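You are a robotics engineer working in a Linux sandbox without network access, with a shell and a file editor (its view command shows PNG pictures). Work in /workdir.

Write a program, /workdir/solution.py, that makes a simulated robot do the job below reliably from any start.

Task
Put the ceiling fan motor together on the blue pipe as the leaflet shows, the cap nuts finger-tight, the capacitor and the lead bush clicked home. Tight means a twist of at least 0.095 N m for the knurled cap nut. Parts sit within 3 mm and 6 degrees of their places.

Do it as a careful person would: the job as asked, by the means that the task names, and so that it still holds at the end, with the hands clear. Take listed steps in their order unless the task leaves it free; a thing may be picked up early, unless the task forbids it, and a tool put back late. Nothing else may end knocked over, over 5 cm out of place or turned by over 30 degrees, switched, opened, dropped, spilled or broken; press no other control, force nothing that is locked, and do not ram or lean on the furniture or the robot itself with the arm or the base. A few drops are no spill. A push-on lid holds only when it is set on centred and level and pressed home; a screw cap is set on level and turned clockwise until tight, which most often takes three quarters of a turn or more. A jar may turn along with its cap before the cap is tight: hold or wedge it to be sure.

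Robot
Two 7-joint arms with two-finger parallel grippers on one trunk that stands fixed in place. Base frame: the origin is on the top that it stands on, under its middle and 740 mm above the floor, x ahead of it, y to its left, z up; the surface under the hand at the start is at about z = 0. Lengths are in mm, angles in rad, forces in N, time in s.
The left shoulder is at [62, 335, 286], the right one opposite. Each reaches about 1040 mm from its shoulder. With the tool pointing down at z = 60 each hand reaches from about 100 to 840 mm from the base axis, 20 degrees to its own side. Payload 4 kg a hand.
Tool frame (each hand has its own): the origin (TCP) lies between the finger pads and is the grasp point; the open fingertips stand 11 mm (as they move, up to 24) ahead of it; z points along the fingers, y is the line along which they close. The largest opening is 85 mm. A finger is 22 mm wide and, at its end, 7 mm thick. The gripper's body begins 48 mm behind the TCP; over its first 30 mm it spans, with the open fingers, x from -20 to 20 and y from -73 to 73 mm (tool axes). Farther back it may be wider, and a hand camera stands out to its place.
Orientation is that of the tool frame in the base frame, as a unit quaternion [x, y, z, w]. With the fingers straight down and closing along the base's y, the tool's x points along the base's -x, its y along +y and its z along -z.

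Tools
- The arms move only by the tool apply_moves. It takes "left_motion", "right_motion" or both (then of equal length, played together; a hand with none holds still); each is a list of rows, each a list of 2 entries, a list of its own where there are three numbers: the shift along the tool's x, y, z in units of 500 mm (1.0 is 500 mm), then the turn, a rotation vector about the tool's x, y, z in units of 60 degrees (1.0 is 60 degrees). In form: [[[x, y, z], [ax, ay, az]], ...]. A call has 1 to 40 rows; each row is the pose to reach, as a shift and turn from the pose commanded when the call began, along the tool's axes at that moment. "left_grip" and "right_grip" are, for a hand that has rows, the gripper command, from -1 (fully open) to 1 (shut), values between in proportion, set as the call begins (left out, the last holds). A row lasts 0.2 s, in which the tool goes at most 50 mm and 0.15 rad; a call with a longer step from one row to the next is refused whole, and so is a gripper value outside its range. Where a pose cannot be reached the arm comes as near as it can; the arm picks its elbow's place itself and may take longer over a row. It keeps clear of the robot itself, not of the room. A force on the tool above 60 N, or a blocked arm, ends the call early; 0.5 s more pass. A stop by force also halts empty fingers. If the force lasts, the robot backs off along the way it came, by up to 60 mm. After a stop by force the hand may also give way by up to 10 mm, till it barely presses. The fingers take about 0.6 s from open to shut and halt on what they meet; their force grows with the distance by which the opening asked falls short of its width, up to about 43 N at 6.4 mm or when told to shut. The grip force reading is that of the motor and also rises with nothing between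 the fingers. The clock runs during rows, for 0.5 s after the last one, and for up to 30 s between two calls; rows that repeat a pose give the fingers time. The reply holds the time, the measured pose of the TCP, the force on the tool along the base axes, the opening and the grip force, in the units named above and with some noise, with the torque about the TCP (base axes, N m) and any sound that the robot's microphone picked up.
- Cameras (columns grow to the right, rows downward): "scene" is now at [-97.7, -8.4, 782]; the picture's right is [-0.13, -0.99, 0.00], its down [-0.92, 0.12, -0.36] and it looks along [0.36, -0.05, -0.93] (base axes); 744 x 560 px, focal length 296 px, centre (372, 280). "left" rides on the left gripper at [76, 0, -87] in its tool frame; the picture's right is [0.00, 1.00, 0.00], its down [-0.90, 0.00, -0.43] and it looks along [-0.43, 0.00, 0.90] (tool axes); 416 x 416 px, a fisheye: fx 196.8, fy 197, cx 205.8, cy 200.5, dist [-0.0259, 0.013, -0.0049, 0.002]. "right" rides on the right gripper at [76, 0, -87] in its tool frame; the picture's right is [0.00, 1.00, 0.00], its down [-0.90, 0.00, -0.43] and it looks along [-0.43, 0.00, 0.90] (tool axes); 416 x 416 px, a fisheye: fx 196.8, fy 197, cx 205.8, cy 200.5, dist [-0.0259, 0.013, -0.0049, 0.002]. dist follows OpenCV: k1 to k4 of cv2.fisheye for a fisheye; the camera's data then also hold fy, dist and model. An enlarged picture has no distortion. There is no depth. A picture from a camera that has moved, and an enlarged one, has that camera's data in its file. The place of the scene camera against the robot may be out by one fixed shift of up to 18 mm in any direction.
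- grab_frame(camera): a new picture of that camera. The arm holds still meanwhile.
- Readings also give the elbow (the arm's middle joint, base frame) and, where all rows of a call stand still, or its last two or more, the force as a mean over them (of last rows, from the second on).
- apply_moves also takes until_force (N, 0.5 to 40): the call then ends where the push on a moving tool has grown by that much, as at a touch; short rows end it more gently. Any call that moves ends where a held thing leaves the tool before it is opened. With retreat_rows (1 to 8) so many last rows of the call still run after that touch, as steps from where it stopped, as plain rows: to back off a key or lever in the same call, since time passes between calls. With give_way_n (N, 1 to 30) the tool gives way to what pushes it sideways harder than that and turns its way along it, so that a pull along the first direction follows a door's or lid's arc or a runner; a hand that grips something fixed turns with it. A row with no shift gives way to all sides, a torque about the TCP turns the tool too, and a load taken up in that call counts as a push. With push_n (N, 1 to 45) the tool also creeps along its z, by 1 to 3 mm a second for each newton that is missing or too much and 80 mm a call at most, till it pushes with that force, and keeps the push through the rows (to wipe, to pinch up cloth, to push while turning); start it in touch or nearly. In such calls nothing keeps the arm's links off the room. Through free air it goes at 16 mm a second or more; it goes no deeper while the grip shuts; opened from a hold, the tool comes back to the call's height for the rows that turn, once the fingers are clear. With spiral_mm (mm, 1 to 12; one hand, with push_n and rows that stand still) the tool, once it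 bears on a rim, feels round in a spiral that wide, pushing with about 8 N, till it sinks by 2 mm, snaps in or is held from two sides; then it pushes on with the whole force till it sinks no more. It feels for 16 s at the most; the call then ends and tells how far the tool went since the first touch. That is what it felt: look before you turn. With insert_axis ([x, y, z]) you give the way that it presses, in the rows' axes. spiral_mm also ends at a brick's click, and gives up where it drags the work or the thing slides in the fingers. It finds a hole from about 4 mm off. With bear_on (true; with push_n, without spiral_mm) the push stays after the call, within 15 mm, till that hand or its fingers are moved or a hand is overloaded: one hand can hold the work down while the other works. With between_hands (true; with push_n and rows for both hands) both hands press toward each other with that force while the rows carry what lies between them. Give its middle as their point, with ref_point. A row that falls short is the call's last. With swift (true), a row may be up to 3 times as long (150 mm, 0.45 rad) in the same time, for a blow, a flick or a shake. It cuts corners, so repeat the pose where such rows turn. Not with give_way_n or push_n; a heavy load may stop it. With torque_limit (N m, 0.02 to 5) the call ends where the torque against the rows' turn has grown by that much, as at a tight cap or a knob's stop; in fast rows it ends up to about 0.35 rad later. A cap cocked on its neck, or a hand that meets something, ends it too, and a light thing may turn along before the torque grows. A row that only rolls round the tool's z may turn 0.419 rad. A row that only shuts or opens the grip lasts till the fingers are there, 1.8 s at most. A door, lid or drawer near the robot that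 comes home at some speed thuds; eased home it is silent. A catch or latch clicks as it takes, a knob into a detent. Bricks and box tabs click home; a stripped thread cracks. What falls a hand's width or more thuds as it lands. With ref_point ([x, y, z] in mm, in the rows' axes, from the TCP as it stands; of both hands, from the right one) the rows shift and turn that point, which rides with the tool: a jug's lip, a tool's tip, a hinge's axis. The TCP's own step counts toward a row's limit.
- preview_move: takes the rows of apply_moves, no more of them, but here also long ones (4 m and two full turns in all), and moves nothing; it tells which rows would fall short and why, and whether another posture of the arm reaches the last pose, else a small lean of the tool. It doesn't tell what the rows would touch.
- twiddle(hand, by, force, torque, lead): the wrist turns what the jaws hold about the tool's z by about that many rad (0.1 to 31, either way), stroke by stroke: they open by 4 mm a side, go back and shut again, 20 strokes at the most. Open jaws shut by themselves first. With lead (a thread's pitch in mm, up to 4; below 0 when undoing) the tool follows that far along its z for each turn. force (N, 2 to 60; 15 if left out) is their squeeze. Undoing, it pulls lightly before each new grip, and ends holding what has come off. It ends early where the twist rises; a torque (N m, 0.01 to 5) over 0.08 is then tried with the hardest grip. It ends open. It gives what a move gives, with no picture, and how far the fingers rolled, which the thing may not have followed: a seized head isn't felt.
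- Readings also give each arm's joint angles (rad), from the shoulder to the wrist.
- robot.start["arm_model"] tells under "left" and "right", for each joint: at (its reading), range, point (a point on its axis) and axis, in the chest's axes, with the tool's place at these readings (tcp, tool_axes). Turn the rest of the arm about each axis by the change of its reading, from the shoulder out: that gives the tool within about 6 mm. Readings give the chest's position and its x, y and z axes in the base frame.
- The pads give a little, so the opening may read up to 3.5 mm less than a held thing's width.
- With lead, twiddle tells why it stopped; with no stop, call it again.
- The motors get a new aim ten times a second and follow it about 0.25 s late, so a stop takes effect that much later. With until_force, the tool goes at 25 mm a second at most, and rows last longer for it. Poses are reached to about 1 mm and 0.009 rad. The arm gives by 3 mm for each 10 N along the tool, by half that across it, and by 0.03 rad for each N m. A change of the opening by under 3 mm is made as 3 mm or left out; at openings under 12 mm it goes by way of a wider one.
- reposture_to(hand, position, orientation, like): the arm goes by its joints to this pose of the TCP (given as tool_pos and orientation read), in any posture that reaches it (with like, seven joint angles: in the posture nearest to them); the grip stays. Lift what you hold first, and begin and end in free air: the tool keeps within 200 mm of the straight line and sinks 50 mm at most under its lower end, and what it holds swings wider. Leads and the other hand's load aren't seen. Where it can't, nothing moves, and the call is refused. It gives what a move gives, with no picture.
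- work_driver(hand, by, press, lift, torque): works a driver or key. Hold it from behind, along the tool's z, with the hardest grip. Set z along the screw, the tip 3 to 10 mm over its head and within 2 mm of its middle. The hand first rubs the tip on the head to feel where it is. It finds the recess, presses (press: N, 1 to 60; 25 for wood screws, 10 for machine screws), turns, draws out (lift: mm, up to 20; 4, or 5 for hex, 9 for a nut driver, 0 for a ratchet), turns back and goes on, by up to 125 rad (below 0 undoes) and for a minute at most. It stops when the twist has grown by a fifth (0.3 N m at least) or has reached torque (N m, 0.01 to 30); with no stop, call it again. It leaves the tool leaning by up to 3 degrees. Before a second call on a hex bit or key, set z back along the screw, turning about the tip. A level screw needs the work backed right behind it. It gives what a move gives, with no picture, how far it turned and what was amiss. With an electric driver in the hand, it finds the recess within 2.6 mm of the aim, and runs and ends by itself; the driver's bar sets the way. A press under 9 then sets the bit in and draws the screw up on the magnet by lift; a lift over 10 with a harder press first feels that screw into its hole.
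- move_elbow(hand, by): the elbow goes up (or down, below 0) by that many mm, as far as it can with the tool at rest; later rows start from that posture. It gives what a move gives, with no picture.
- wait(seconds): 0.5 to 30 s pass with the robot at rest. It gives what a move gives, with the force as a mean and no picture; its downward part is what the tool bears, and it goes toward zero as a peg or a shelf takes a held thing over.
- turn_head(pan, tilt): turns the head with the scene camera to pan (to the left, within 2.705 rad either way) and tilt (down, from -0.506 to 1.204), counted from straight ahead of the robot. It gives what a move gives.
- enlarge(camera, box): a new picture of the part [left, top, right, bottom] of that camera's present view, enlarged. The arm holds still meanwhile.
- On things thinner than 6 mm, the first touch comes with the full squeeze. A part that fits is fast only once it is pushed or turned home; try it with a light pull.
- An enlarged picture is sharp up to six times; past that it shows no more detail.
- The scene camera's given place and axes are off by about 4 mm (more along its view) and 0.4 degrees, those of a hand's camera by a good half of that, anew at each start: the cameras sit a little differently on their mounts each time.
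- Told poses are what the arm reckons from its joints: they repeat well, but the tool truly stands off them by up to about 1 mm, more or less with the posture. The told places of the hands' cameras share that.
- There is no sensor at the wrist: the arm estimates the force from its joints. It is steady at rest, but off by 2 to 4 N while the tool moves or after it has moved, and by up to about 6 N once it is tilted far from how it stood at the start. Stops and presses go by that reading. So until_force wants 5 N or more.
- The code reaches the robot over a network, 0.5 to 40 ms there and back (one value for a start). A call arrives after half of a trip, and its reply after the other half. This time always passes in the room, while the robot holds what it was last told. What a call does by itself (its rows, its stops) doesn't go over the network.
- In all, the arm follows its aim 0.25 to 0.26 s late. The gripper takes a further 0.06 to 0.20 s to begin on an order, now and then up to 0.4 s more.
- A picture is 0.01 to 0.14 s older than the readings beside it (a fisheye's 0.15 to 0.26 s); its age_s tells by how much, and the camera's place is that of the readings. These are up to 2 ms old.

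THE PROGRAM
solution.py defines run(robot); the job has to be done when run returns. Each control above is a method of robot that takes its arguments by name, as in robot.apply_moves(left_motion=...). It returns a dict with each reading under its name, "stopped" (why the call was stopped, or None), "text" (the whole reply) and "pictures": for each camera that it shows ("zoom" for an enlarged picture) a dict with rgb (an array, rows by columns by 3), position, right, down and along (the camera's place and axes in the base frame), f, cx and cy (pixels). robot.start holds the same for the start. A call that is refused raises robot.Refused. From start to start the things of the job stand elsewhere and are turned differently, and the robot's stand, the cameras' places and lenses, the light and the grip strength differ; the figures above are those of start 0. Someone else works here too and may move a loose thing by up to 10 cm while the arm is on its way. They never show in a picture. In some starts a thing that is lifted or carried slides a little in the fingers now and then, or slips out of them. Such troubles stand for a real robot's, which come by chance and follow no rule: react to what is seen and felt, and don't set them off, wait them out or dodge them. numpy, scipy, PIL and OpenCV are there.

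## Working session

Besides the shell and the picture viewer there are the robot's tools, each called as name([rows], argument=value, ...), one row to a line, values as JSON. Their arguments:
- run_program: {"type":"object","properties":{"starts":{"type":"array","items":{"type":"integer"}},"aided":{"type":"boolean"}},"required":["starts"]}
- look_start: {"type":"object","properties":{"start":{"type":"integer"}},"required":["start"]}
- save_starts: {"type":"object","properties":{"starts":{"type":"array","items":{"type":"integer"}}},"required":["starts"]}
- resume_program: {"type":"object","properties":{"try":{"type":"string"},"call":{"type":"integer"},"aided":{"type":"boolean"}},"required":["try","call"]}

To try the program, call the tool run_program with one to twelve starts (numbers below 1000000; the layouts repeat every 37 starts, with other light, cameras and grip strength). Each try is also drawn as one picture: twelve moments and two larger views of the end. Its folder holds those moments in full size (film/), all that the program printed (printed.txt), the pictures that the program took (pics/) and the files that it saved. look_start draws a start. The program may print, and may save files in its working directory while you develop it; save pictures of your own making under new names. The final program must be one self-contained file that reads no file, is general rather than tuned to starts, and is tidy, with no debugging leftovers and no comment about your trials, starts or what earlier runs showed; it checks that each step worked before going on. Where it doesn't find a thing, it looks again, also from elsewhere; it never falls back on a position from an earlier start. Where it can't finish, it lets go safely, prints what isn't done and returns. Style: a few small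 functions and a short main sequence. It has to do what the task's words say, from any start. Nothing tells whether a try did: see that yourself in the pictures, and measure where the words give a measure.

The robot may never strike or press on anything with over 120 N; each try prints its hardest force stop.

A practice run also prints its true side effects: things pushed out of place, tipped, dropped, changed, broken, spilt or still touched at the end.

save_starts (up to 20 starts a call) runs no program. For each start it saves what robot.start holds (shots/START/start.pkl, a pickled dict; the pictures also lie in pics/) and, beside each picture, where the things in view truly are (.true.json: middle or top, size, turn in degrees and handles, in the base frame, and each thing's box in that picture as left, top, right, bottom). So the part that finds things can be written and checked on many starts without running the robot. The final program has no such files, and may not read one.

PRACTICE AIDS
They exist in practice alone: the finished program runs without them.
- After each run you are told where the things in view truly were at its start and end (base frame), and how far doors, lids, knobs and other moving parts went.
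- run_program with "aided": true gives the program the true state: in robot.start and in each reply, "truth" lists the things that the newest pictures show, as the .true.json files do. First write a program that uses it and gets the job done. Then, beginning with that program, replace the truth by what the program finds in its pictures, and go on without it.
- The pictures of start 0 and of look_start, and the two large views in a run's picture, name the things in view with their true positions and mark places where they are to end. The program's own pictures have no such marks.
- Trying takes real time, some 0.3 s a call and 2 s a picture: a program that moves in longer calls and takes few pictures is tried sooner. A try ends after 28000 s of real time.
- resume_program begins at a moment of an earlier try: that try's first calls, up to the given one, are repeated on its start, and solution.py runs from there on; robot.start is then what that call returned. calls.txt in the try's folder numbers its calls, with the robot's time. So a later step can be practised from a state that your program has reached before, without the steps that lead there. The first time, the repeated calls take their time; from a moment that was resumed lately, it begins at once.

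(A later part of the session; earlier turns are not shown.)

View /tmp/m.png

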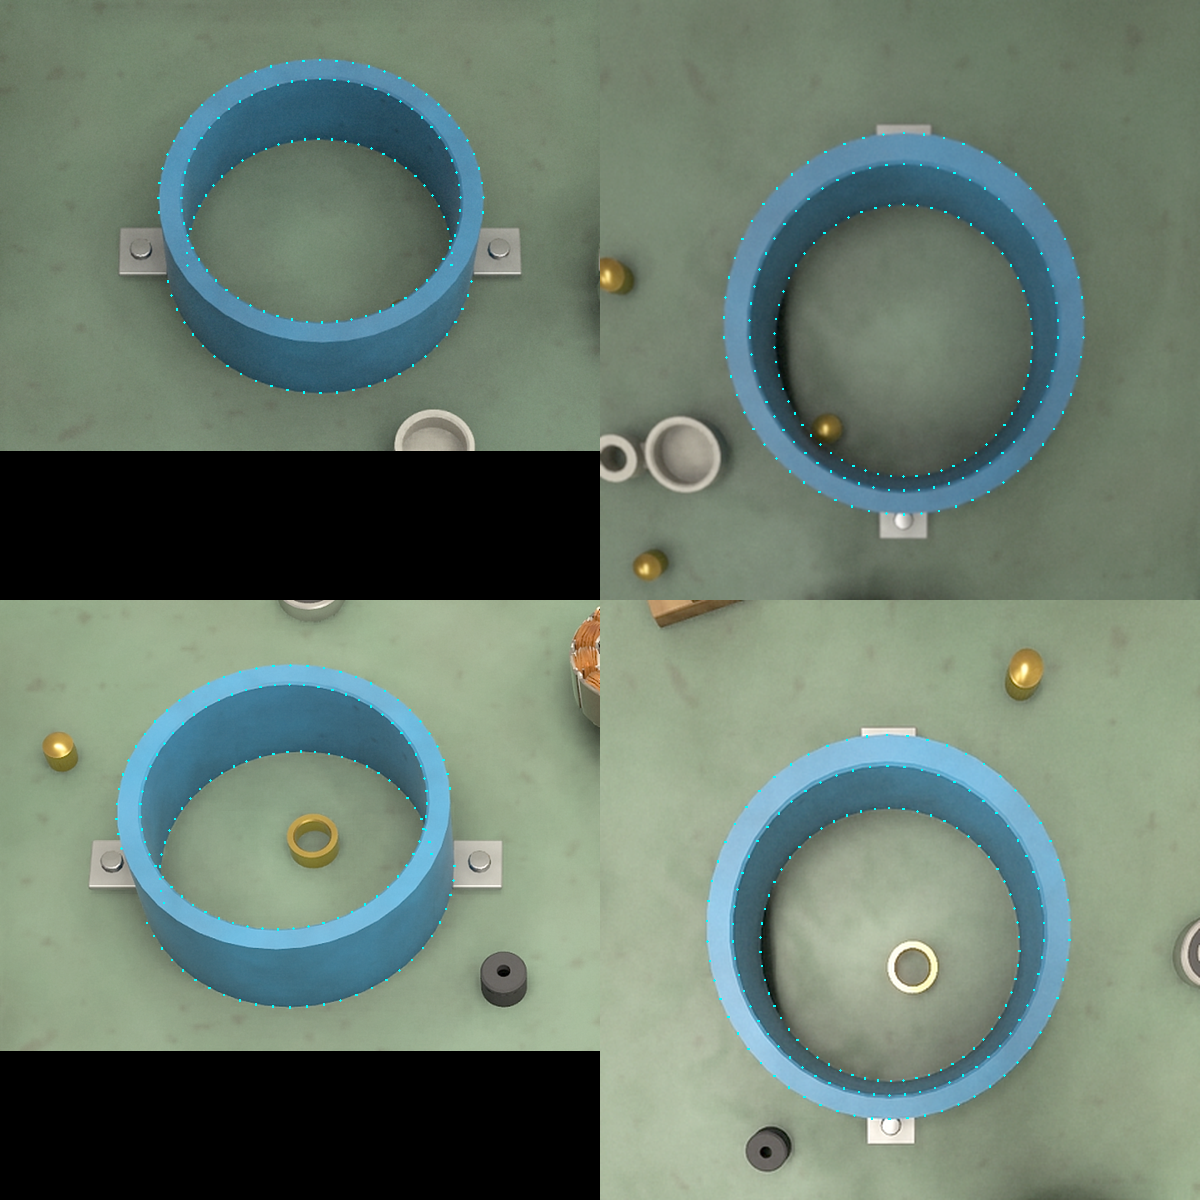

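```bash
cd /workdir; ls; cat build.sh; wc -l src/*; cat src/a_geometry.py src/b_parts.py
```

```text
__pycache__
build.sh
dev
pics
runs
shots
solution.py
src
start0
#!/bin/bash
# build.sh final | dev | fast
cd /workdir
cat src/*.py | sed -e :a -e '/^\n*$/{$d;N;ba' -e '}' > solution.py
if [ "$1" = dev ]; then (echo; echo "FAST = False"; cat dev/hooks.py) >> solution.py; fi
if [ "$1" = fast ]; then (echo; echo "FAST = True"; cat dev/hooks.py) >> solution.py; fi
python3 -m py_compile solution.py && wc -l solution.py
   93 src/a_geometry.py
  130 src/b_parts.py
  207 src/c_vision.py
  127 src/d_arm.py
   90 src/e_bench.py
  130 src/f_steps.py
  438 src/g_shop.py
 1215 total
"""Puts the ceiling fan motor together on the blue pipe, in the order of its leaflet.

Lengths are in mm and angles in rad. A pose is a 4 x 4 matrix in the base frame. The pose
of a part has its origin in the middle of the part's foot and its z along the part's axis.
"""
from dataclasses import dataclass
from itertools import product

import cv2
import numpy as np
from numpy.linalg import inv
from scipy.ndimage import gaussian_filter1d
from scipy.spatial.transform import Rotation

UP = np.array([0., 0., 1.])
FULL_TURN = tuple(np.arange(24) * np.pi / 12)


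class Failed(Exception):
    """A move or a step did not work."""


# ---------------------------------------------------------------- poses

def shift(x=0., y=0., z=0.):
    return np.array([[1, 0, 0, x], [0, 1, 0, y], [0, 0, 1, z], [0, 0, 0, 1.]])


def turn(x=0., y=0., z=0.):
    pose = np.eye(4)
    pose[:3, :3] = cv2.Rodrigues(np.array([x, y, z], float))[0]
    return pose


def at(pose):
    return pose[:3, 3]


def spin(pose):
    return Rotation.from_matrix(pose[:3, :3]).as_rotvec()


def heading(pose):
    return np.arctan2(pose[1, 0], pose[0, 0])


def carry(pose, points):
    return np.asarray(points) @ pose[:3, :3].T + at(pose)


def length(vectors):
    return np.linalg.norm(vectors, axis=-1)


def unit(vectors):
    return vectors / length(vectors)[..., None]


def apart(a, b):
    """Distance between two poses, seen from above."""
    return length(at(a)[:2] - at(b)[:2])


def alike(a, b, distance, angle):
    return length(at(a) - at(b)) < distance and np.trace(a[:3, :3].T @ b[:3, :3]) > 1 + 2 * np.cos(angle)


def at_height(pose, z):
    return shift(z=z - pose[2, 3]) @ pose


def pointing(yaw, lean=0.):
    """Fingers down with the hand camera towards yaw; a positive lean raises the camera."""
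    return turn(z=yaw) @ turn(y=-lean) @ np.diag([1., -1, -1, 1])


def ring(radius, x=0., count=16):
    angles = np.arange(count) * 2 * np.pi / count
    return np.column_stack([x + radius * np.cos(angles), radius * np.sin(angles)])


def disc(radius):
    return np.vstack([ring(radius, count=10), ring(radius / 2, count=5)])


def patch(xs, ys):
    return np.array(list(product(xs, ys)), float)


def raised(points, z):
    return np.column_stack([points, np.full(len(points), z)])


# ---------------------------------------------------------------- the things on the table

@dataclass
class Kind:
    """What a thing looks like, what room it takes and how it is held."""
    solids: tuple             # upright tubes: x, y, inner radius, outer radius, bottom, top
    level: float              # height of the marks
    marks: tuple = ()         # (colour, points seen from above), the first round; '-red' is any but red
    yaws: tuple = (0.,)       # headings that look different
    least: float = .5         # how well the marks must agree
    edges: tuple = ()
    width: float = 0.         # between the pads
    grip: float = 2.          # height of the fingertips over the foot
    sides: tuple = FULL_TURN  # where the hand camera may be
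    lean: float = .55         # how far the hand may lean against the axis while fitting it

    @property
    def radius(self):
        return max(np.hypot(x, y) + outer for x, y, _, outer, _, _ in self.solids)


def rod(radius, top, x=0., y=0., bottom=0.):
    return x, y, -1e3, radius, bottom, top


def edge(contrast, *profile, xy=(0, 0)):
    """The outline of a turned shape, a profile of (radius, height); a radius below 0 is a hole's."""
    return np.array(contrast), np.array(profile, float), np.array([*xy, 0.])


LIGHT, RED, BRASS, BLUE, STEEL = np.array([[.6, .6, .6], [.8, -.8, 0], [.4, .4, -.8], [-.6, 0, .6], [0, .5, .8]])
STUDS = 53.4 * np.array([(1, 1), (-1, -1), (1, -1), (-1, 1)])
STUD_ENDS = tuple(edge(STEEL, (2.4, 97.5), (3, 96.9), (3, 90), xy=xy) for xy in STUDS)
SHAFT_END = edge(-LIGHT, (3.4, 162.7)),
CUP = 31.5
HALF_TURN = tuple(np.arange(36) * np.pi / 36)

LEAFLET = Kind(
    (rod(100, 0),), 10, yaws=tuple(np.radians(a + b) for a in range(0, 360, 90) for b in range(-15, 16, 3)),
    marks=(('neutral', disc(8)), ('neutral', patch((-6, 4), range(-195, 196, 15))),
           ('table', patch((-22,), range(-195, 196, 15))), ('table', patch((-10, 0), (-240, 240)))))
KINDS = {
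    'housing': Kind(
        (rod(69, 44), (0, 0, 56.5, 69, 0, 83), (0, 0, 56.5, 83, 70, 83), *(rod(3, 98, *xy, 83) for xy in STUDS),
         *(rod(14, 4, x) for x in (-82, 82))), 83,
        marks=(('brown', ring(75, count=32)), ('grey', ring(61, count=32)), ('-brown', ring(92))),
        edges=(edge(RED, (83, 83)), edge(-RED, (66.2, 83)), edge(LIGHT, (21.05, 50)))),
    'cover': Kind(
        (rod(83, 3.6), rod(63, 11), rod(23, 24)), 3, width=45, grip=13,
        marks=(('brown', np.vstack([ring(79, count=32), ring(32)])), ('-brown', ring(88, count=32))),
        edges=(edge(RED, (83, 0), (83, 3.5)), edge(LIGHT, (22.5, 24)),
               *(edge(-RED, (-3.6, 0), (-3.6, 3.5), xy=xy) for xy in STUDS))),
    'stator': Kind(
        (rod(56, 40), rod(7, 118)), 36, width=12, grip=86,
        edges=(edge(-LIGHT, (3.4, 118)), edge(LIGHT, (11.15, 37)))),
    'leaning stator': Kind(
        (rod(56, 60), rod(35, 122)), 36, least=.42, width=12, grip=86,
        marks=(('warm', np.vstack([ring(46, count=32), ring(31)])), ('-warm', disc(18)), ('-warm', ring(66)))),
    'rail': Kind(
        tuple(rod(24, 11, x) for x in range(-60, 61, 30)), 6, yaws=HALF_TURN,
        marks=(('warm', disc(10)), ('warm', patch(range(-72, 73, 12), (-16, 16))),
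               ('-warm', patch(range(-72, 73, 12), (-29, 29))), ('-warm', patch((-90, 90), (-10, 0, 10))))),
    'rest': Kind(
        (rod(35, 25),), 25,
        marks=(('wood', ring(29)), ('wood', ring(25)), ('wood', ring(18)), ('table', ring(48)))),
    'clip': Kind(
        (rod(11, 16), rod(17, 16, CUP)), 16, yaws=tuple(np.arange(48) * np.pi / 24), width=21, grip=3,
        marks=(('white', ring(8.5)), ('white', ring(15, CUP)), ('-white', disc(3)),
               ('-white', np.vstack([ring(15)[3:-2], ring(21, CUP)[np.r_[-5:6]]]))),
        edges=(edge(LIGHT, (10.5, 16)), edge(-LIGHT, (6.3, 16)), edge(LIGHT, (16.7, 16), xy=(CUP, 0))),
        sides=tuple(np.radians((-20, 0, 20, 160, 180, 200)))),
    'capacitor': Kind(
        (rod(13.5, 48),), 48, width=27, grip=26, lean=.1,
        marks=(('white', ring(12.5)), ('neutral', disc(9)), ('-white', disc(9)), ('-neutral', ring(19)),
               ('table', ring(40))),
        edges=(edge(-LIGHT, (11.4, 48)),)),
    'lying capacitor': Kind(
        tuple(rod(15, 27, x) for x in (-13, 0, 13)), 17, yaws=HALF_TURN, width=27, grip=4, sides=(0, np.pi),
        marks=(('grey', disc(9)), ('white', patch(range(-20, 21, 5), (-4, 4))),
               ('grey', patch(range(-20, 21, 5), (-9, 9))), ('table', patch(range(-20, 21, 5), (-19, 19))),
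               ('-white', patch((-29, 29), (-8, 0, 8))))),
    'blue bearing': Kind(
        (rod(17.5, 11),), 11, width=35,
        marks=(('blue', ring(12.5)), ('-blue', ring(20)), ('-blue', disc(5))),
        edges=(edge(-BLUE, (10.4, 11)), edge(BLUE, (14.7, 11)))),
    'black bearing': Kind(
        (rod(16, 10),), 10, width=32, grip=4,
        marks=(('dark', ring(11)), ('grey', ring(14.6)), ('-dark', ring(7.4)), ('-dark', ring(23))),
        edges=(edge(LIGHT, (8.8, 10)), edge(-LIGHT, (13.2, 10)))),
    'spacer': Kind(
        (rod(11, 9),), 9, width=22,
        marks=(('brass', ring(9.6)), ('-brass', ring(20)), ('-brass', disc(4))),
        edges=(edge(BRASS, (11, 0), (11, 9)), edge(-LIGHT, (8.2, 9)))),
    'bush': Kind(
        (rod(10, 14),), 7, least=.8, width=20, grip=3, lean=.1,
        marks=(('dark', disc(8)), ('-dark', ring(18)), ('-neutral', ring(21))),
        edges=(edge(-LIGHT, (10, 0), (10, 13), (9, 14)), edge(-LIGHT, (3, 14)))),
    'nut': Kind(
        (rod(7, 15),), 7, width=13.5, grip=3.5, lean=.1,
        marks=(('brass', disc(5)), ('-brass', ring(14))),
        edges=(edge(BRASS, (6.9, 0), (6.9, 8), (6.7, 10), (5.9, 12.2), (4.5, 13.8), (2.4, 14.8), (0, 15)),)),
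    'washer': Kind(
        (rod(7, 3),), 18, width=14, grip=-1.5, sides=(0, np.pi), lean=.8,
        marks=(('red', ring(5.2)), ('-red', ring(11))),
        edges=(edge(RED, (7.1, 0), (7.1, 3)), edge(-RED, (-3.3, 0), (-3.3, 3)))),
}


@dataclass(eq=False)
class Thing:
    name: str
    pose: np.ndarray
    score: float = 1.

    @property
    def kind(self):
        return KINDS[self.name]

    def solids(self):
        """Its tubes in the base frame."""
        tubes = np.array(self.kind.solids, float)
        middles = carry(self.pose, raised(tubes[:, :2], 0))
        return np.column_stack([middles[:, :2], tubes[:, 2:4], tubes[:, 4:] + self.pose[2, 3]])

    def rims(self):
        """Points round it and under it."""
        rims = [raised(ring(outer, x, 12), min(top, 30)) for x, _, _, outer, _, top in self.kind.solids]
        return carry(self.pose, np.vstack([*rims, np.zeros(3)]))
```

```bash
cd /workdir; cat src/c_vision.py
```

```text
# ---------------------------------------------------------------- seeing

def project(view, points):
    rays = np.asarray(points, float) - view['position']
    x, y, z = rays @ view['right'], rays @ view['down'], rays @ view['along']
    scale = 1 / np.maximum(z, 1e-3)
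    if view.get('model') == 'fisheye':
        angle = np.arctan2(np.hypot(x, y), z)
        scale = angle * np.polyval([*view['dist'][::-1], 1], angle ** 2) / (np.hypot(x, y) + 1e-9)
    return np.stack([view['cx'] + view['f'] * x * scale, view['cy'] + view['f'] * y * scale], -1)


def carried_view(pose, view):
    axes = {name: pose[:3, :3] @ view[name] for name in ('right', 'down', 'along')}
    return dict(view, position=carry(pose, view['position']), **axes)


def corrected(view, error):
    """The view with its camera shifted and turned by six numbers, in the camera's own axes."""
    axes = np.array([view['right'], view['down'], view['along']])
    right, down, along = turn(*error[3:])[:3, :3] @ axes
    return dict(view, position=view['position'] + error[:3] @ axes, right=right, down=down, along=along)


def colours_at(view, pixels):
    """Logarithms of red, green and blue at a two-dimensional array of pixels; nan off the picture."""
    pixels = np.clip(pixels - .5, -9, 9999).astype(np.float32)
    return cv2.remap(np.log(view['rgb'].astype(np.float32) + 4), pixels[..., 0], pixels[..., 1],
                     cv2.INTER_LINEAR, borderValue=(np.nan,) * 3)


HUES = {'table': [(-.2, -.24), (-.13, -.33)], 'neutral': [(0, -.08), (-.05, .08)], 'brown': [(.33, -.19)],
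        'wood': [(.27, -.52)], 'brass': [(.22, -.95), (0, -.7), (.05, -1.1)], 'copper': [(.58, -.75)],
        'red': [(.74, -.27)], 'blue': [(-.3, .45)], 'pipe': [(-.75, .2)]}


def sort_colours(image):
    """A mask for each colour; hue and brightness are judged against the green of the table."""
    seen = ~np.isnan(image).any(-1)
    image = np.nan_to_num(image)
    hue = image[..., ::2] - image[..., 1:2]
    green = seen & (length(hue - HUES['table'][0]) < .12)
    if green.sum() > 500:
        hue += HUES['table'][0] - np.median(hue[green], 0) + (.02, 0)
    nearest = np.argmin([np.min([length((hue - h) * (1, .6)) for h in hues], 0) for hues in HUES.values()], 0)
    masks = {name: seen & (nearest == i) for i, name in enumerate(HUES)}
    table = masks['table'].astype(np.float32)
    total, weight = (cv2.blur(cv2.blur(x, (61, 61)), (61, 61)) for x in (image[..., 1] * table, table))
    usual = (image[..., 1] * table).sum() / (table.sum() + 1)
    bright = image[..., 1] - (total + .01 * usual) / (weight + .01)
    masks['dark'] = (masks['neutral'] | masks['table']) & (bright < -.45)
    masks['table'] &= abs(bright) < .45
    masks['grey'] = masks['neutral'] & (bright > -.35)
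    masks['white'] = masks['neutral'] & (bright > .3)
    masks['warm'] = masks['copper'] | masks['brown'] | masks['wood'] | masks['red']
    return {name: cv2.GaussianBlur(mask.astype(np.float32), (0, 0), .7) for name, mask in masks.items()}


class Plan:
    """The table seen from straight above, a pixel to the millimetre, sorted into colours."""
    LEVEL = 10.

    def __init__(self, views, low, high):
        self.eye, self.low = views[0]['position'], np.round(low)
        self.xy = np.stack(np.meshgrid(*map(np.arange, self.low, high), indexing='ij'), -1)
        points = np.dstack([self.xy, np.full(self.xy.shape[:2], self.LEVEL)])
        image = np.full(points.shape, np.nan, np.float32)
        for view in views:
            image = np.where(np.isnan(image), colours_at(view, project(view, points)), image)
        for border in image[0], image[-1], image[:, 0], image[:, -1]:
            border[:] = np.nan
        self.masks = sort_colours(image)

    def share(self, colour, points):
        """How much of each set of points (on the last but one axis) has this colour."""
        mask = self.masks[colour.lstrip('-')]
        index = np.clip(np.round(points - self.low).astype(int), 0, np.array(mask.shape) - 1)
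        share = mask[index[..., 0], index[..., 1]].mean(-1)
        return 1 - share if colour[0] == '-' else share

    def slide(self, xy, level, new_level):
        """Where the line of sight through xy at one height is at another."""
        return self.eye[:2] + (xy - self.eye[:2]) * (self.eye[2] - new_level) / (self.eye[2] - level)

    def table(self):
        """The lowest and highest x and y of the table top."""
        _, labels, stats, _ = cv2.connectedComponentsWithStats((cv2.blur(self.masks['table'], (9, 9)) > .7).astype(np.uint8))
        points = self.xy[labels == 1 + np.argmax(stats[1:, cv2.CC_STAT_AREA])]
        return self.slide(np.percentile(points, (.2, 99.8), axis=0), self.LEVEL, 0)

    def find(self, kind):
        """(score, pose) of the places that show the marks of this kind, the best first."""
        scale = (self.eye[2] - self.LEVEL) / (self.eye[2] - kind.level)
        (colour, points), step = kind.marks[0], 1 + int(kind.radius // 50)
        size = int(2 * abs(points).max()) + 5
        near = cv2.blur(self.masks[colour], (size, size)) > .06
        near &= cv2.blur(self.masks['table'], (size + 80, size + 80)) > .1
        spots, found = self.xy[::step, ::step][near[::step, ::step]], []
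        first = self.share(colour, spots[:, None] + points * scale)
        for yaw in kind.yaws:
            xy, score = spots[first > kind.least], first[first > kind.least]
            for colour, points in kind.marks[1:]:
                score = score * self.share(colour, xy[:, None] + points @ turn(z=yaw)[:2, :2].T * scale)
                xy, score = xy[score > kind.least], score[score > kind.least]
            found.append(np.column_stack([score, xy, np.full(len(xy), yaw)]))
        found, results = np.vstack(found), []
        while len(found):
            best = found[np.argmax(found[:, 0])]
            same = length(found[:, 1:3] - best[1:3]) < 2 * kind.radius
            top = found[same & (found[:, 0] > .93 * best[0]) & (abs(found[:, 3] - best[3]) < .3)].mean(0)
            results.append((best[0], shift(*self.slide(top[1:3], self.LEVEL, kind.level)) @ turn(z=top[3])))
            found = found[~same]
        return results


def likeliest(views, poses, contrast, inside, outside):
    """Of many poses of a thing, the one at which its points inside stand out most from those outside."""
    poses = np.array(poses)

    def shade(view, points):
        placed = points @ poses[:, :3, :3].transpose(0, 2, 1) + poses[:, None, :3, 3]
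        return (colours_at(view, project(view, placed)) @ contrast).mean(1)

    return poses[np.argmax(np.nan_to_num(np.min([shade(v, inside) - shade(v, outside) for v in views], 0), nan=-9))]


def turned_to_studs(views, pose, contrast, height):
    """The pose turned by up to 45 degrees, so that the places of the studs show this contrast."""
    inside, outside = (raised((STUDS[:, None] + points).reshape(-1, 2), height) for points in (disc(2), ring(5.5)))
    return likeliest(views, [pose @ turn(z=yaw) for yaw in np.arange(-.79, .79, .008)], contrast, inside, outside)


def tilted_stator(views, pose):
    """The stator's pose from two views: first the middle of its windings, then the end of its shaft."""
    places = [shift(*x) @ pose for x in product(range(-24, 25, 2), range(-24, 25, 2), range(-6, 28, 3))]
    windings, others = (raised(np.vstack([ring(r, count=24) for r in radii]), 36) for radii in ((31, 43, 49), (21, 62)))
    middle = likeliest(views, places, RED, windings, others) @ shift(z=36)
    tilts = [middle @ turn(x, y) for x, y in product(np.arange(-.54, .55, .015), repeat=2)]
    poses = [tilt @ shift(z=z - 36) for tilt in tilts for z in (-5, -2.5, 0, 2.5, 5)]
    return likeliest(views, poses, -LIGHT, raised(disc(2.5), 118), raised(ring(4.3), 118))


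POINTS = 60


def outline(view, pose, edges):
    """Points of these edges as the view sees them, with their tangents and contrasts."""
    out = raised(ring(1, count=POINTS), 0) @ pose[:3, :3].T
    along, points = np.cross(pose[:3, 2], out), []
    for _, profile, middle in edges:
        radius, height = profile.T
        stack = carry(pose, middle) + abs(radius)[:, None, None] * out + height[:, None, None] * pose[:3, 2]
        across = np.cross(along, view['position'] - stack.mean(0))
        points.append(stack[np.argmax((stack * across).sum(-1) * np.sign(radius[0]), 0), np.arange(POINTS)])
    return np.vstack(points), np.tile(along, (len(edges), 1)), np.repeat([e[0] for e in edges], POINTS, 0)


def find_edges(view, pose, edges, reach):
    """Where the picture shows each outline point, within reach mm: pixels, normals, found or not.

    The normals are scaled to the error that is expected: a pixel or 0.2 mm."""
    points, tangents, contrasts = outline(view, pose, edges)
    pixels, scale = project(view, points), view['f'] / length(points.mean(0) - view['position'])
    along = unit(project(view, points + .1 * tangents) - pixels)
    normals, span = along[:, ::-1] * (-1, 1), max(2, reach * scale)
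    steps = np.arange(-span - 2, span + 2.1, .5)
    lines = pixels[:, None] + normals[:, None] * steps[:, None]
    profile = np.mean([colours_at(view, lines + k * along[:, None]) for k in (-1.5, 0, 1.5)], 0)
    fall = -np.nan_to_num(gaussian_filter1d((profile * contrasts[:, None]).sum(-1), 2, axis=1, order=1))
    peak = 4 + np.argmax(fall[:, 4:-4], 1)
    before, top, after = (fall[np.arange(len(peak)), peak + k] for k in (-1, 0, 1))
    offset = steps[peak] + np.clip(.25 * (before - after) / np.minimum(before - 2 * top + after, -1e-9), -.5, .5)
    found = (top >= before) & (top >= after) & (top > .015)
    return pixels + normals * offset[:, None], normals / max(1, .2 * scale), found


def fit(model, spread, reach):
    """Fits model(x), a list of (view, pose, edges), to the pictures; x is expected within spread of 0.

    Each edge may also look a little too wide or narrow. Returns x and the share of the outline confirmed."""
    spread, x = np.array(spread, float), np.zeros(len(spread))
    for span in reach * np.array([1, .7, .4, .2, .15, .15]):
        pixels, normals, found = map(np.concatenate, zip(*(find_edges(*m, span) for m in model(x * spread))))

        def miss(x):
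            drawn = np.vstack([project(m[0], outline(*m)[0]) for m in model(x * spread)])
            return ((drawn - pixels) * normals).sum(1)

        left, widths = miss(x), .7 * np.repeat(np.eye(len(found) // POINTS), POINTS, 0)
        slopes = np.column_stack([(miss(x + 1e-3 * d) - left) / 1e-3 for d in np.eye(len(x))] + [widths])
        prior, step = np.pad(x, (0, widths.shape[1])), np.zeros(slopes.shape[1])
        for scale in np.geomspace(2 * max(np.median(abs(left)), 1), 1, 8):
            weight = .2 * found / (1 + ((left + slopes @ step) / scale) ** 2) ** 2
            step = np.linalg.solve(slopes.T @ (weight[:, None] * slopes) + np.eye(len(step)), -slopes.T @ (weight * left) - prior)
        x = x + step[:len(x)]
    return x * spread, np.mean(found & (abs(left + slopes @ step) < 1))


def refine(views, pose, edges, spread, reach=3.):
    """The pose, shifted and turned in its own axes until its edges lie on those in the views, and how well."""
    def moved(x):
        return pose @ shift(*x[:3]) @ turn(*x[3:])

    x, quality = fit(lambda x: [(view, moved(x), edges) for view in views], spread, reach)
    return moved(x), quality
```

```bash
cd /workdir; cat src/d_arm.py src/e_bench.py
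```

```text
# ---------------------------------------------------------------- an arm

UPPER_ARM, FOREARM, HAND = 420.8, 314.4, 309.5
LIMITS = np.array([3, 2.15, 3, 2.5, 3, 2, 3])
OPEN = 85.


def fingertip(gap):
    """How far the fingertips stand ahead of the TCP."""
    return np.sqrt(56 ** 2 - (gap / 2 - 6.2) ** 2) - 31.8


def hand_balls(poses, gap):
    """Balls (x, y, z, radius) that fill the hand and its camera at each of these poses."""
    half, tip = gap / 2, fingertip(gap)
    side = [(x, half + 3.5, tip - z, 4) for x in (-7, 7) for z in (4, 12)]
    side += [(0, half + 7, tip - 22, 13), (0, half + 8, tip - 38, 13), (0, half + 24, tip - 53, 14),
             (0, 56 + .12 * gap, -76, 14), (0, 25, -68, 20), (58, 30, -152, 27)]
    middle = [(0, 0, -68, 20), (0, 0, -115, 40), (-35, 0, -102, 22), (45, 0, -110, 25), (81, 0, -99, 22),
              (58, 0, -152, 27), (0, 0, -170, 46), (0, 0, -240, 46), (0, 0, -HAND, 50)]
    balls = np.vstack([side, np.array(side) * (1, -1, 1, 1), middle])
    return np.vstack([np.column_stack([carry(pose, balls[:, :3]), balls[:, 3]]) for pose in poses])


class Arm:
    def __init__(self, robot, side):
        self.robot, self.side, self.left = robot, side, 1 if side == 'left' else -1
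        self.shoulder = np.array([60., 330. * self.left, 286.])
        self.heard_snap = False
        self.call('wait', seconds=.5)
        self.lens = carried_view(inv(self.pose), robot.grab_frame(camera=side)['pictures'][side])
        self.lens_error = np.zeros(6)
        self.load = None    # the thing in the fingers, with its pose in the tool frame
        self.parked = False

    def call(self, control, **arguments):
        """Returns why the control was stopped, if it was."""
        try:
            self.reply = getattr(self.robot, control)(**arguments)
        except self.robot.Refused as refusal:
            raise Failed(f'{control} was refused: {refusal}')
        self.gap = self.reply[f'{self.side}_finger_gap']
        self.pose = shift(*self.reply[f'{self.side}_tool_pos'])
        self.pose[:3, :3] = Rotation.from_quat(self.reply[f'{self.side}_orientation']).as_matrix()
        self.heard_snap |= 'snap' in self.reply['text'].partition('heard:')[2]
        return self.reply['stopped']

    def joints_for(self, pose):
        """Joint angles that reach the pose with the elbow up, or None."""
        wrist = at(pose) - HAND * pose[:3, 2] - self.shoulder
        reach, swing = length(wrist), np.arctan2(wrist[1], wrist[0])
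        if not 250 < reach < 730:
            return None
        shoulder = np.arccos(wrist[2] / reach) - np.arccos((UPPER_ARM ** 2 + reach ** 2 - FOREARM ** 2) / (2 * UPPER_ARM * reach))
        elbow = np.arccos((reach ** 2 - UPPER_ARM ** 2 - FOREARM ** 2) / (2 * UPPER_ARM * FOREARM))
        hand = (turn(z=swing) @ turn(y=shoulder + elbow)).T @ pose @ turn(z=np.pi)
        way = 1 if hand[0, 2] >= 0 else -1
        return np.array([swing, shoulder, 0, elbow, np.arctan2(way * hand[1, 2], way * hand[0, 2]),
                         way * np.arccos(np.clip(hand[2, 2], -1, 1)), np.arctan2(way * hand[2, 1], -way * hand[2, 0])])

    def pose_for(self, joints):
        swing, shoulder, _, elbow, twist, bend, roll = joints
        wrist = shift(*self.shoulder) @ turn(z=swing) @ turn(y=shoulder) @ shift(z=UPPER_ARM) @ turn(y=elbow) @ shift(z=FOREARM)
        return wrist @ turn(z=twist) @ turn(y=bend) @ turn(z=roll - np.pi) @ shift(z=HAND)

    def jump(self, pose):
        """Goes to the pose by the joints."""
        signs = (-1, 1, 1, 1, 1, 1, 1) if self.left > 0 else (1, 1, -1, 1, -1, 1, -1)
        self.parked = False
        stopped = self.call('reposture_to', hand=self.side, position=at(pose).tolist(),
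                            orientation=Rotation.from_matrix(pose[:3, :3]).as_quat().tolist(),
                            like=(self.joints_for(pose) * signs).tolist())
        if stopped:
            raise Failed(stopped)

    def rows(self, poses):
        changes = [inv(self.pose) @ pose for pose in poses]
        return {f'{self.side}_motion': [[(at(c) / 500).tolist(), (spin(c) * 3 / np.pi).tolist()] for c in changes]}

    def line(self, goal, step):
        change = inv(self.pose) @ goal
        count = min(int(max(length(at(change)) / step, length(spin(change)) / .14)) + 1, 39)
        return [self.pose @ shift(*at(change) * t) @ turn(*spin(change) * t) for t in np.arange(1, count + 1) / count]

    def move(self, goal, step=40.):
        """Goes to the pose in a straight line through free air."""
        stopped = self.call('apply_moves', **self.rows(self.line(goal, step) + [goal]))
        if stopped or not alike(self.pose, goal, 6, .06):
            raise Failed(stopped or 'the arm fell short')

    def feel(self, goal, force=7., step=2.):
        """Goes slowly towards the pose until it meets this force."""
        self.call('apply_moves', until_force=force, **self.rows(self.line(goal, step)))

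    def spiral(self):
        """Feels round for the way down."""
        self.call('apply_moves', push_n=10, spiral_mm=4, insert_axis=(-self.pose[2, :3]).tolist(), **self.rows([self.pose]))

    def can_follow(self, poses):
        return 'fall short' not in self.robot.preview_move(**self.rows(poses))['text']

    def grip(self, gap):
        if abs(gap - self.gap) > 3:
            self.call('apply_moves', **{f'{self.side}_grip': 1 - 2 * gap / OPEN}, **self.rows([self.pose]))

    def holds(self, kind):
        return kind.width - 4.5 < self.gap < kind.width + 2.5

    def foot(self):
        """How high the foot of the load is."""
        return (self.pose @ self.load.pose)[2, 3]

    def camera(self, pose):
        return carried_view(pose, self.lens)

    def look(self, points):
        """An enlarged picture of these points from the hand's camera."""
        pixels = project(self.camera(self.pose), points)
        middle = np.clip((pixels.max(0) + pixels.min(0)) / 2, 35, 381)
        half = max(35, np.ptp(pixels, axis=0).max() / 2 + 12)
        box = np.clip([*(middle - half), *(middle + half)], 0, 416)
        return corrected(self.robot.enlarge(camera=self.side, box=box.tolist())['pictures']['zoom'], self.lens_error)

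    def look_at(self, pose, edges):
        return self.look(outline(self.camera(self.pose), pose, edges)[0])


# ---------------------------------------------------------------- what is known of the table

ROBOT = np.array([rod(52, 75), rod(34, 135, 36, bottom=100), rod(35, 200, -10), rod(40, 400, -45, bottom=200),
                  rod(52, 340, 60, 330), rod(52, 340, 60, -330)])


class Bench:
    def __init__(self, plan):
        housings, leaflets = plan.find(KINDS['housing']), plan.find(LEAFLET)
        if not housings or not leaflets:
            raise Failed('the housing or the leaflet is not to be seen')
        self.leaflet = leaflets[0][1]
        right = np.round(heading(self.leaflet) / (np.pi / 2) - 1) * np.pi / 2
        self.housing = Thing('housing', housings[0][1] @ turn(z=right))
        self.walls = plan.table()
        self.fixed, self.loose = [self.housing], []
        self.unseen = self.bare = np.zeros((0, 2))

    def room(self, balls, loose):
        """The distance from each ball to each obstacle: tubes, the leaflet on its easel, and the walls."""
        x, y, inner, outer, bottom, top = np.vstack([ROBOT] + [thing.solids() for thing in self.fixed + loose]).T
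        radial = np.hypot(balls[:, :1] - x, balls[:, 1:2] - y)
        side, level = np.maximum(inner - radial, radial - outer), np.maximum(bottom - balls[:, 2:3], balls[:, 2:3] - top)
        tubes = np.where((side > 0) & (level > 0), np.hypot(side, level), np.maximum(side, level))
        x, y, z = carry(inv(self.leaflet), balls[:, :3]).T
        leaflet = np.max([.5 * z - .866 * (x + 16), abs(y) - 222, z - 268, x - 190], 0)
        walls = np.minimum(balls[:, :2] - self.walls[0] + (100, 0), self.walls[1] - balls[:, :2]).min(1)
        return np.column_stack([tubes, leaflet, np.where(balls[:, 2] > 30, walls, 99)]) - balls[:, 3:]

    def others(self, thing):
        """What the hand has to keep clear of when it takes this thing."""
        return [other for other in self.loose if other is not thing and (thing.name, other.name) != ('washer', 'rail')]

    def hidden(self, eye, point, loose):
        line = point + (eye - point) * np.linspace(.1, 1, 120)[:, None] ** 2
        return self.room(raised(line, 0), loose)[:, :-1].min() < 0

    def update(self, plan):
        """Takes in the things that the plan shows, and forgets those whose places it shows bare."""
        found = []
        for name, kind in KINDS.items():
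            for score, pose in plan.find(kind) if kind.marks and name != 'housing' else ():
                mark = at(pose) + kind.level * UP
                if not self.hidden(plan.eye, mark, found) and self.room(raised([mark], 4), found).min() > 0:
                    found.append(Thing(name, pose, score))
        for old in self.loose:
            place = plan.slide(at(old.pose)[:2], old.kind.level, plan.LEVEL) + disc(old.kind.radius)
            renewed = any(new.name.split()[-1] == old.name.split()[-1] and apart(new.pose, old.pose) < old.kind.radius + 15 for new in found)
            if not renewed and plan.share('table', place) < .9:
                found.append(old)
        for washer in found:
            if washer.name == 'washer' and washer not in self.loose:
                settle_washer(washer, plan, [thing for thing in found if thing.name == 'rail'])
        self.loose = found
        self.unseen = self.unseen[plan.share('table', plan.slide(self.unseen, 0, plan.LEVEL)[:, None] + disc(12)) < .9]

    def start_over(self, plan):
        """Takes in a plan of the whole table."""
        self.walls, self.leaflet = plan.table(), (plan.find(LEAFLET) or [(0, self.leaflet)])[0][1]
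        grid = patch(*(np.arange(low + 15, high - 10, 20) for low, high in self.walls.T))
        self.unseen, self.loose = grid, []
        self.update(plan)
        self.unseen = self.unseen[self.room(raised(raised(self.unseen, 2), 0), self.loose).min(1) > 5]
        self.bare = grid[plan.share('table', grid[:, None] + np.vstack([disc(30), ring(50)])) > .97]

    def likeliest_hiding_place(self):
        crowd = (length(self.unseen[:, None] - self.unseen) < 80).sum(1)
        return self.unseen[np.argmax(np.minimum(crowd, 15) - length(self.unseen - at(self.housing.pose)[:2]) / 30)]

    def mark_seen(self, eye, middle):
        distances = length(self.unseen - middle)
        self.unseen = self.unseen[[d > 110 or d > 25 and self.hidden(eye, np.append(xy, 3), self.loose)
                                   for xy, d in zip(self.unseen, distances)]]

    def free_spots(self, radius):
        """Bare places with room for a thing this big, those near the housing first."""
        spots = self.bare[self.room(raised(raised(self.bare, 40), radius + 35), self.loose).min(1) > 0]
        spots = spots[self.room(raised(raised(spots, 2), radius + 45), self.loose).min(1) > 0]
        return spots[np.argsort(length(spots - at(self.housing.pose)[:2]))]


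def settle_washer(washer, plan, rails):
    """A washer lies on the ridge of its rail, and is taken across that, or else it lies on the table."""
    xy = at(washer.pose)[:2]
    washer.pose = shift(*plan.slide(xy, washer.kind.level, 3))
    for rail in rails:
        if (abs(carry(inv(rail.pose), np.append(xy, 0))) < (110, 12, 1)).all():
            washer.pose = shift(*xy, 15) @ turn(z=heading(rail.pose))
```

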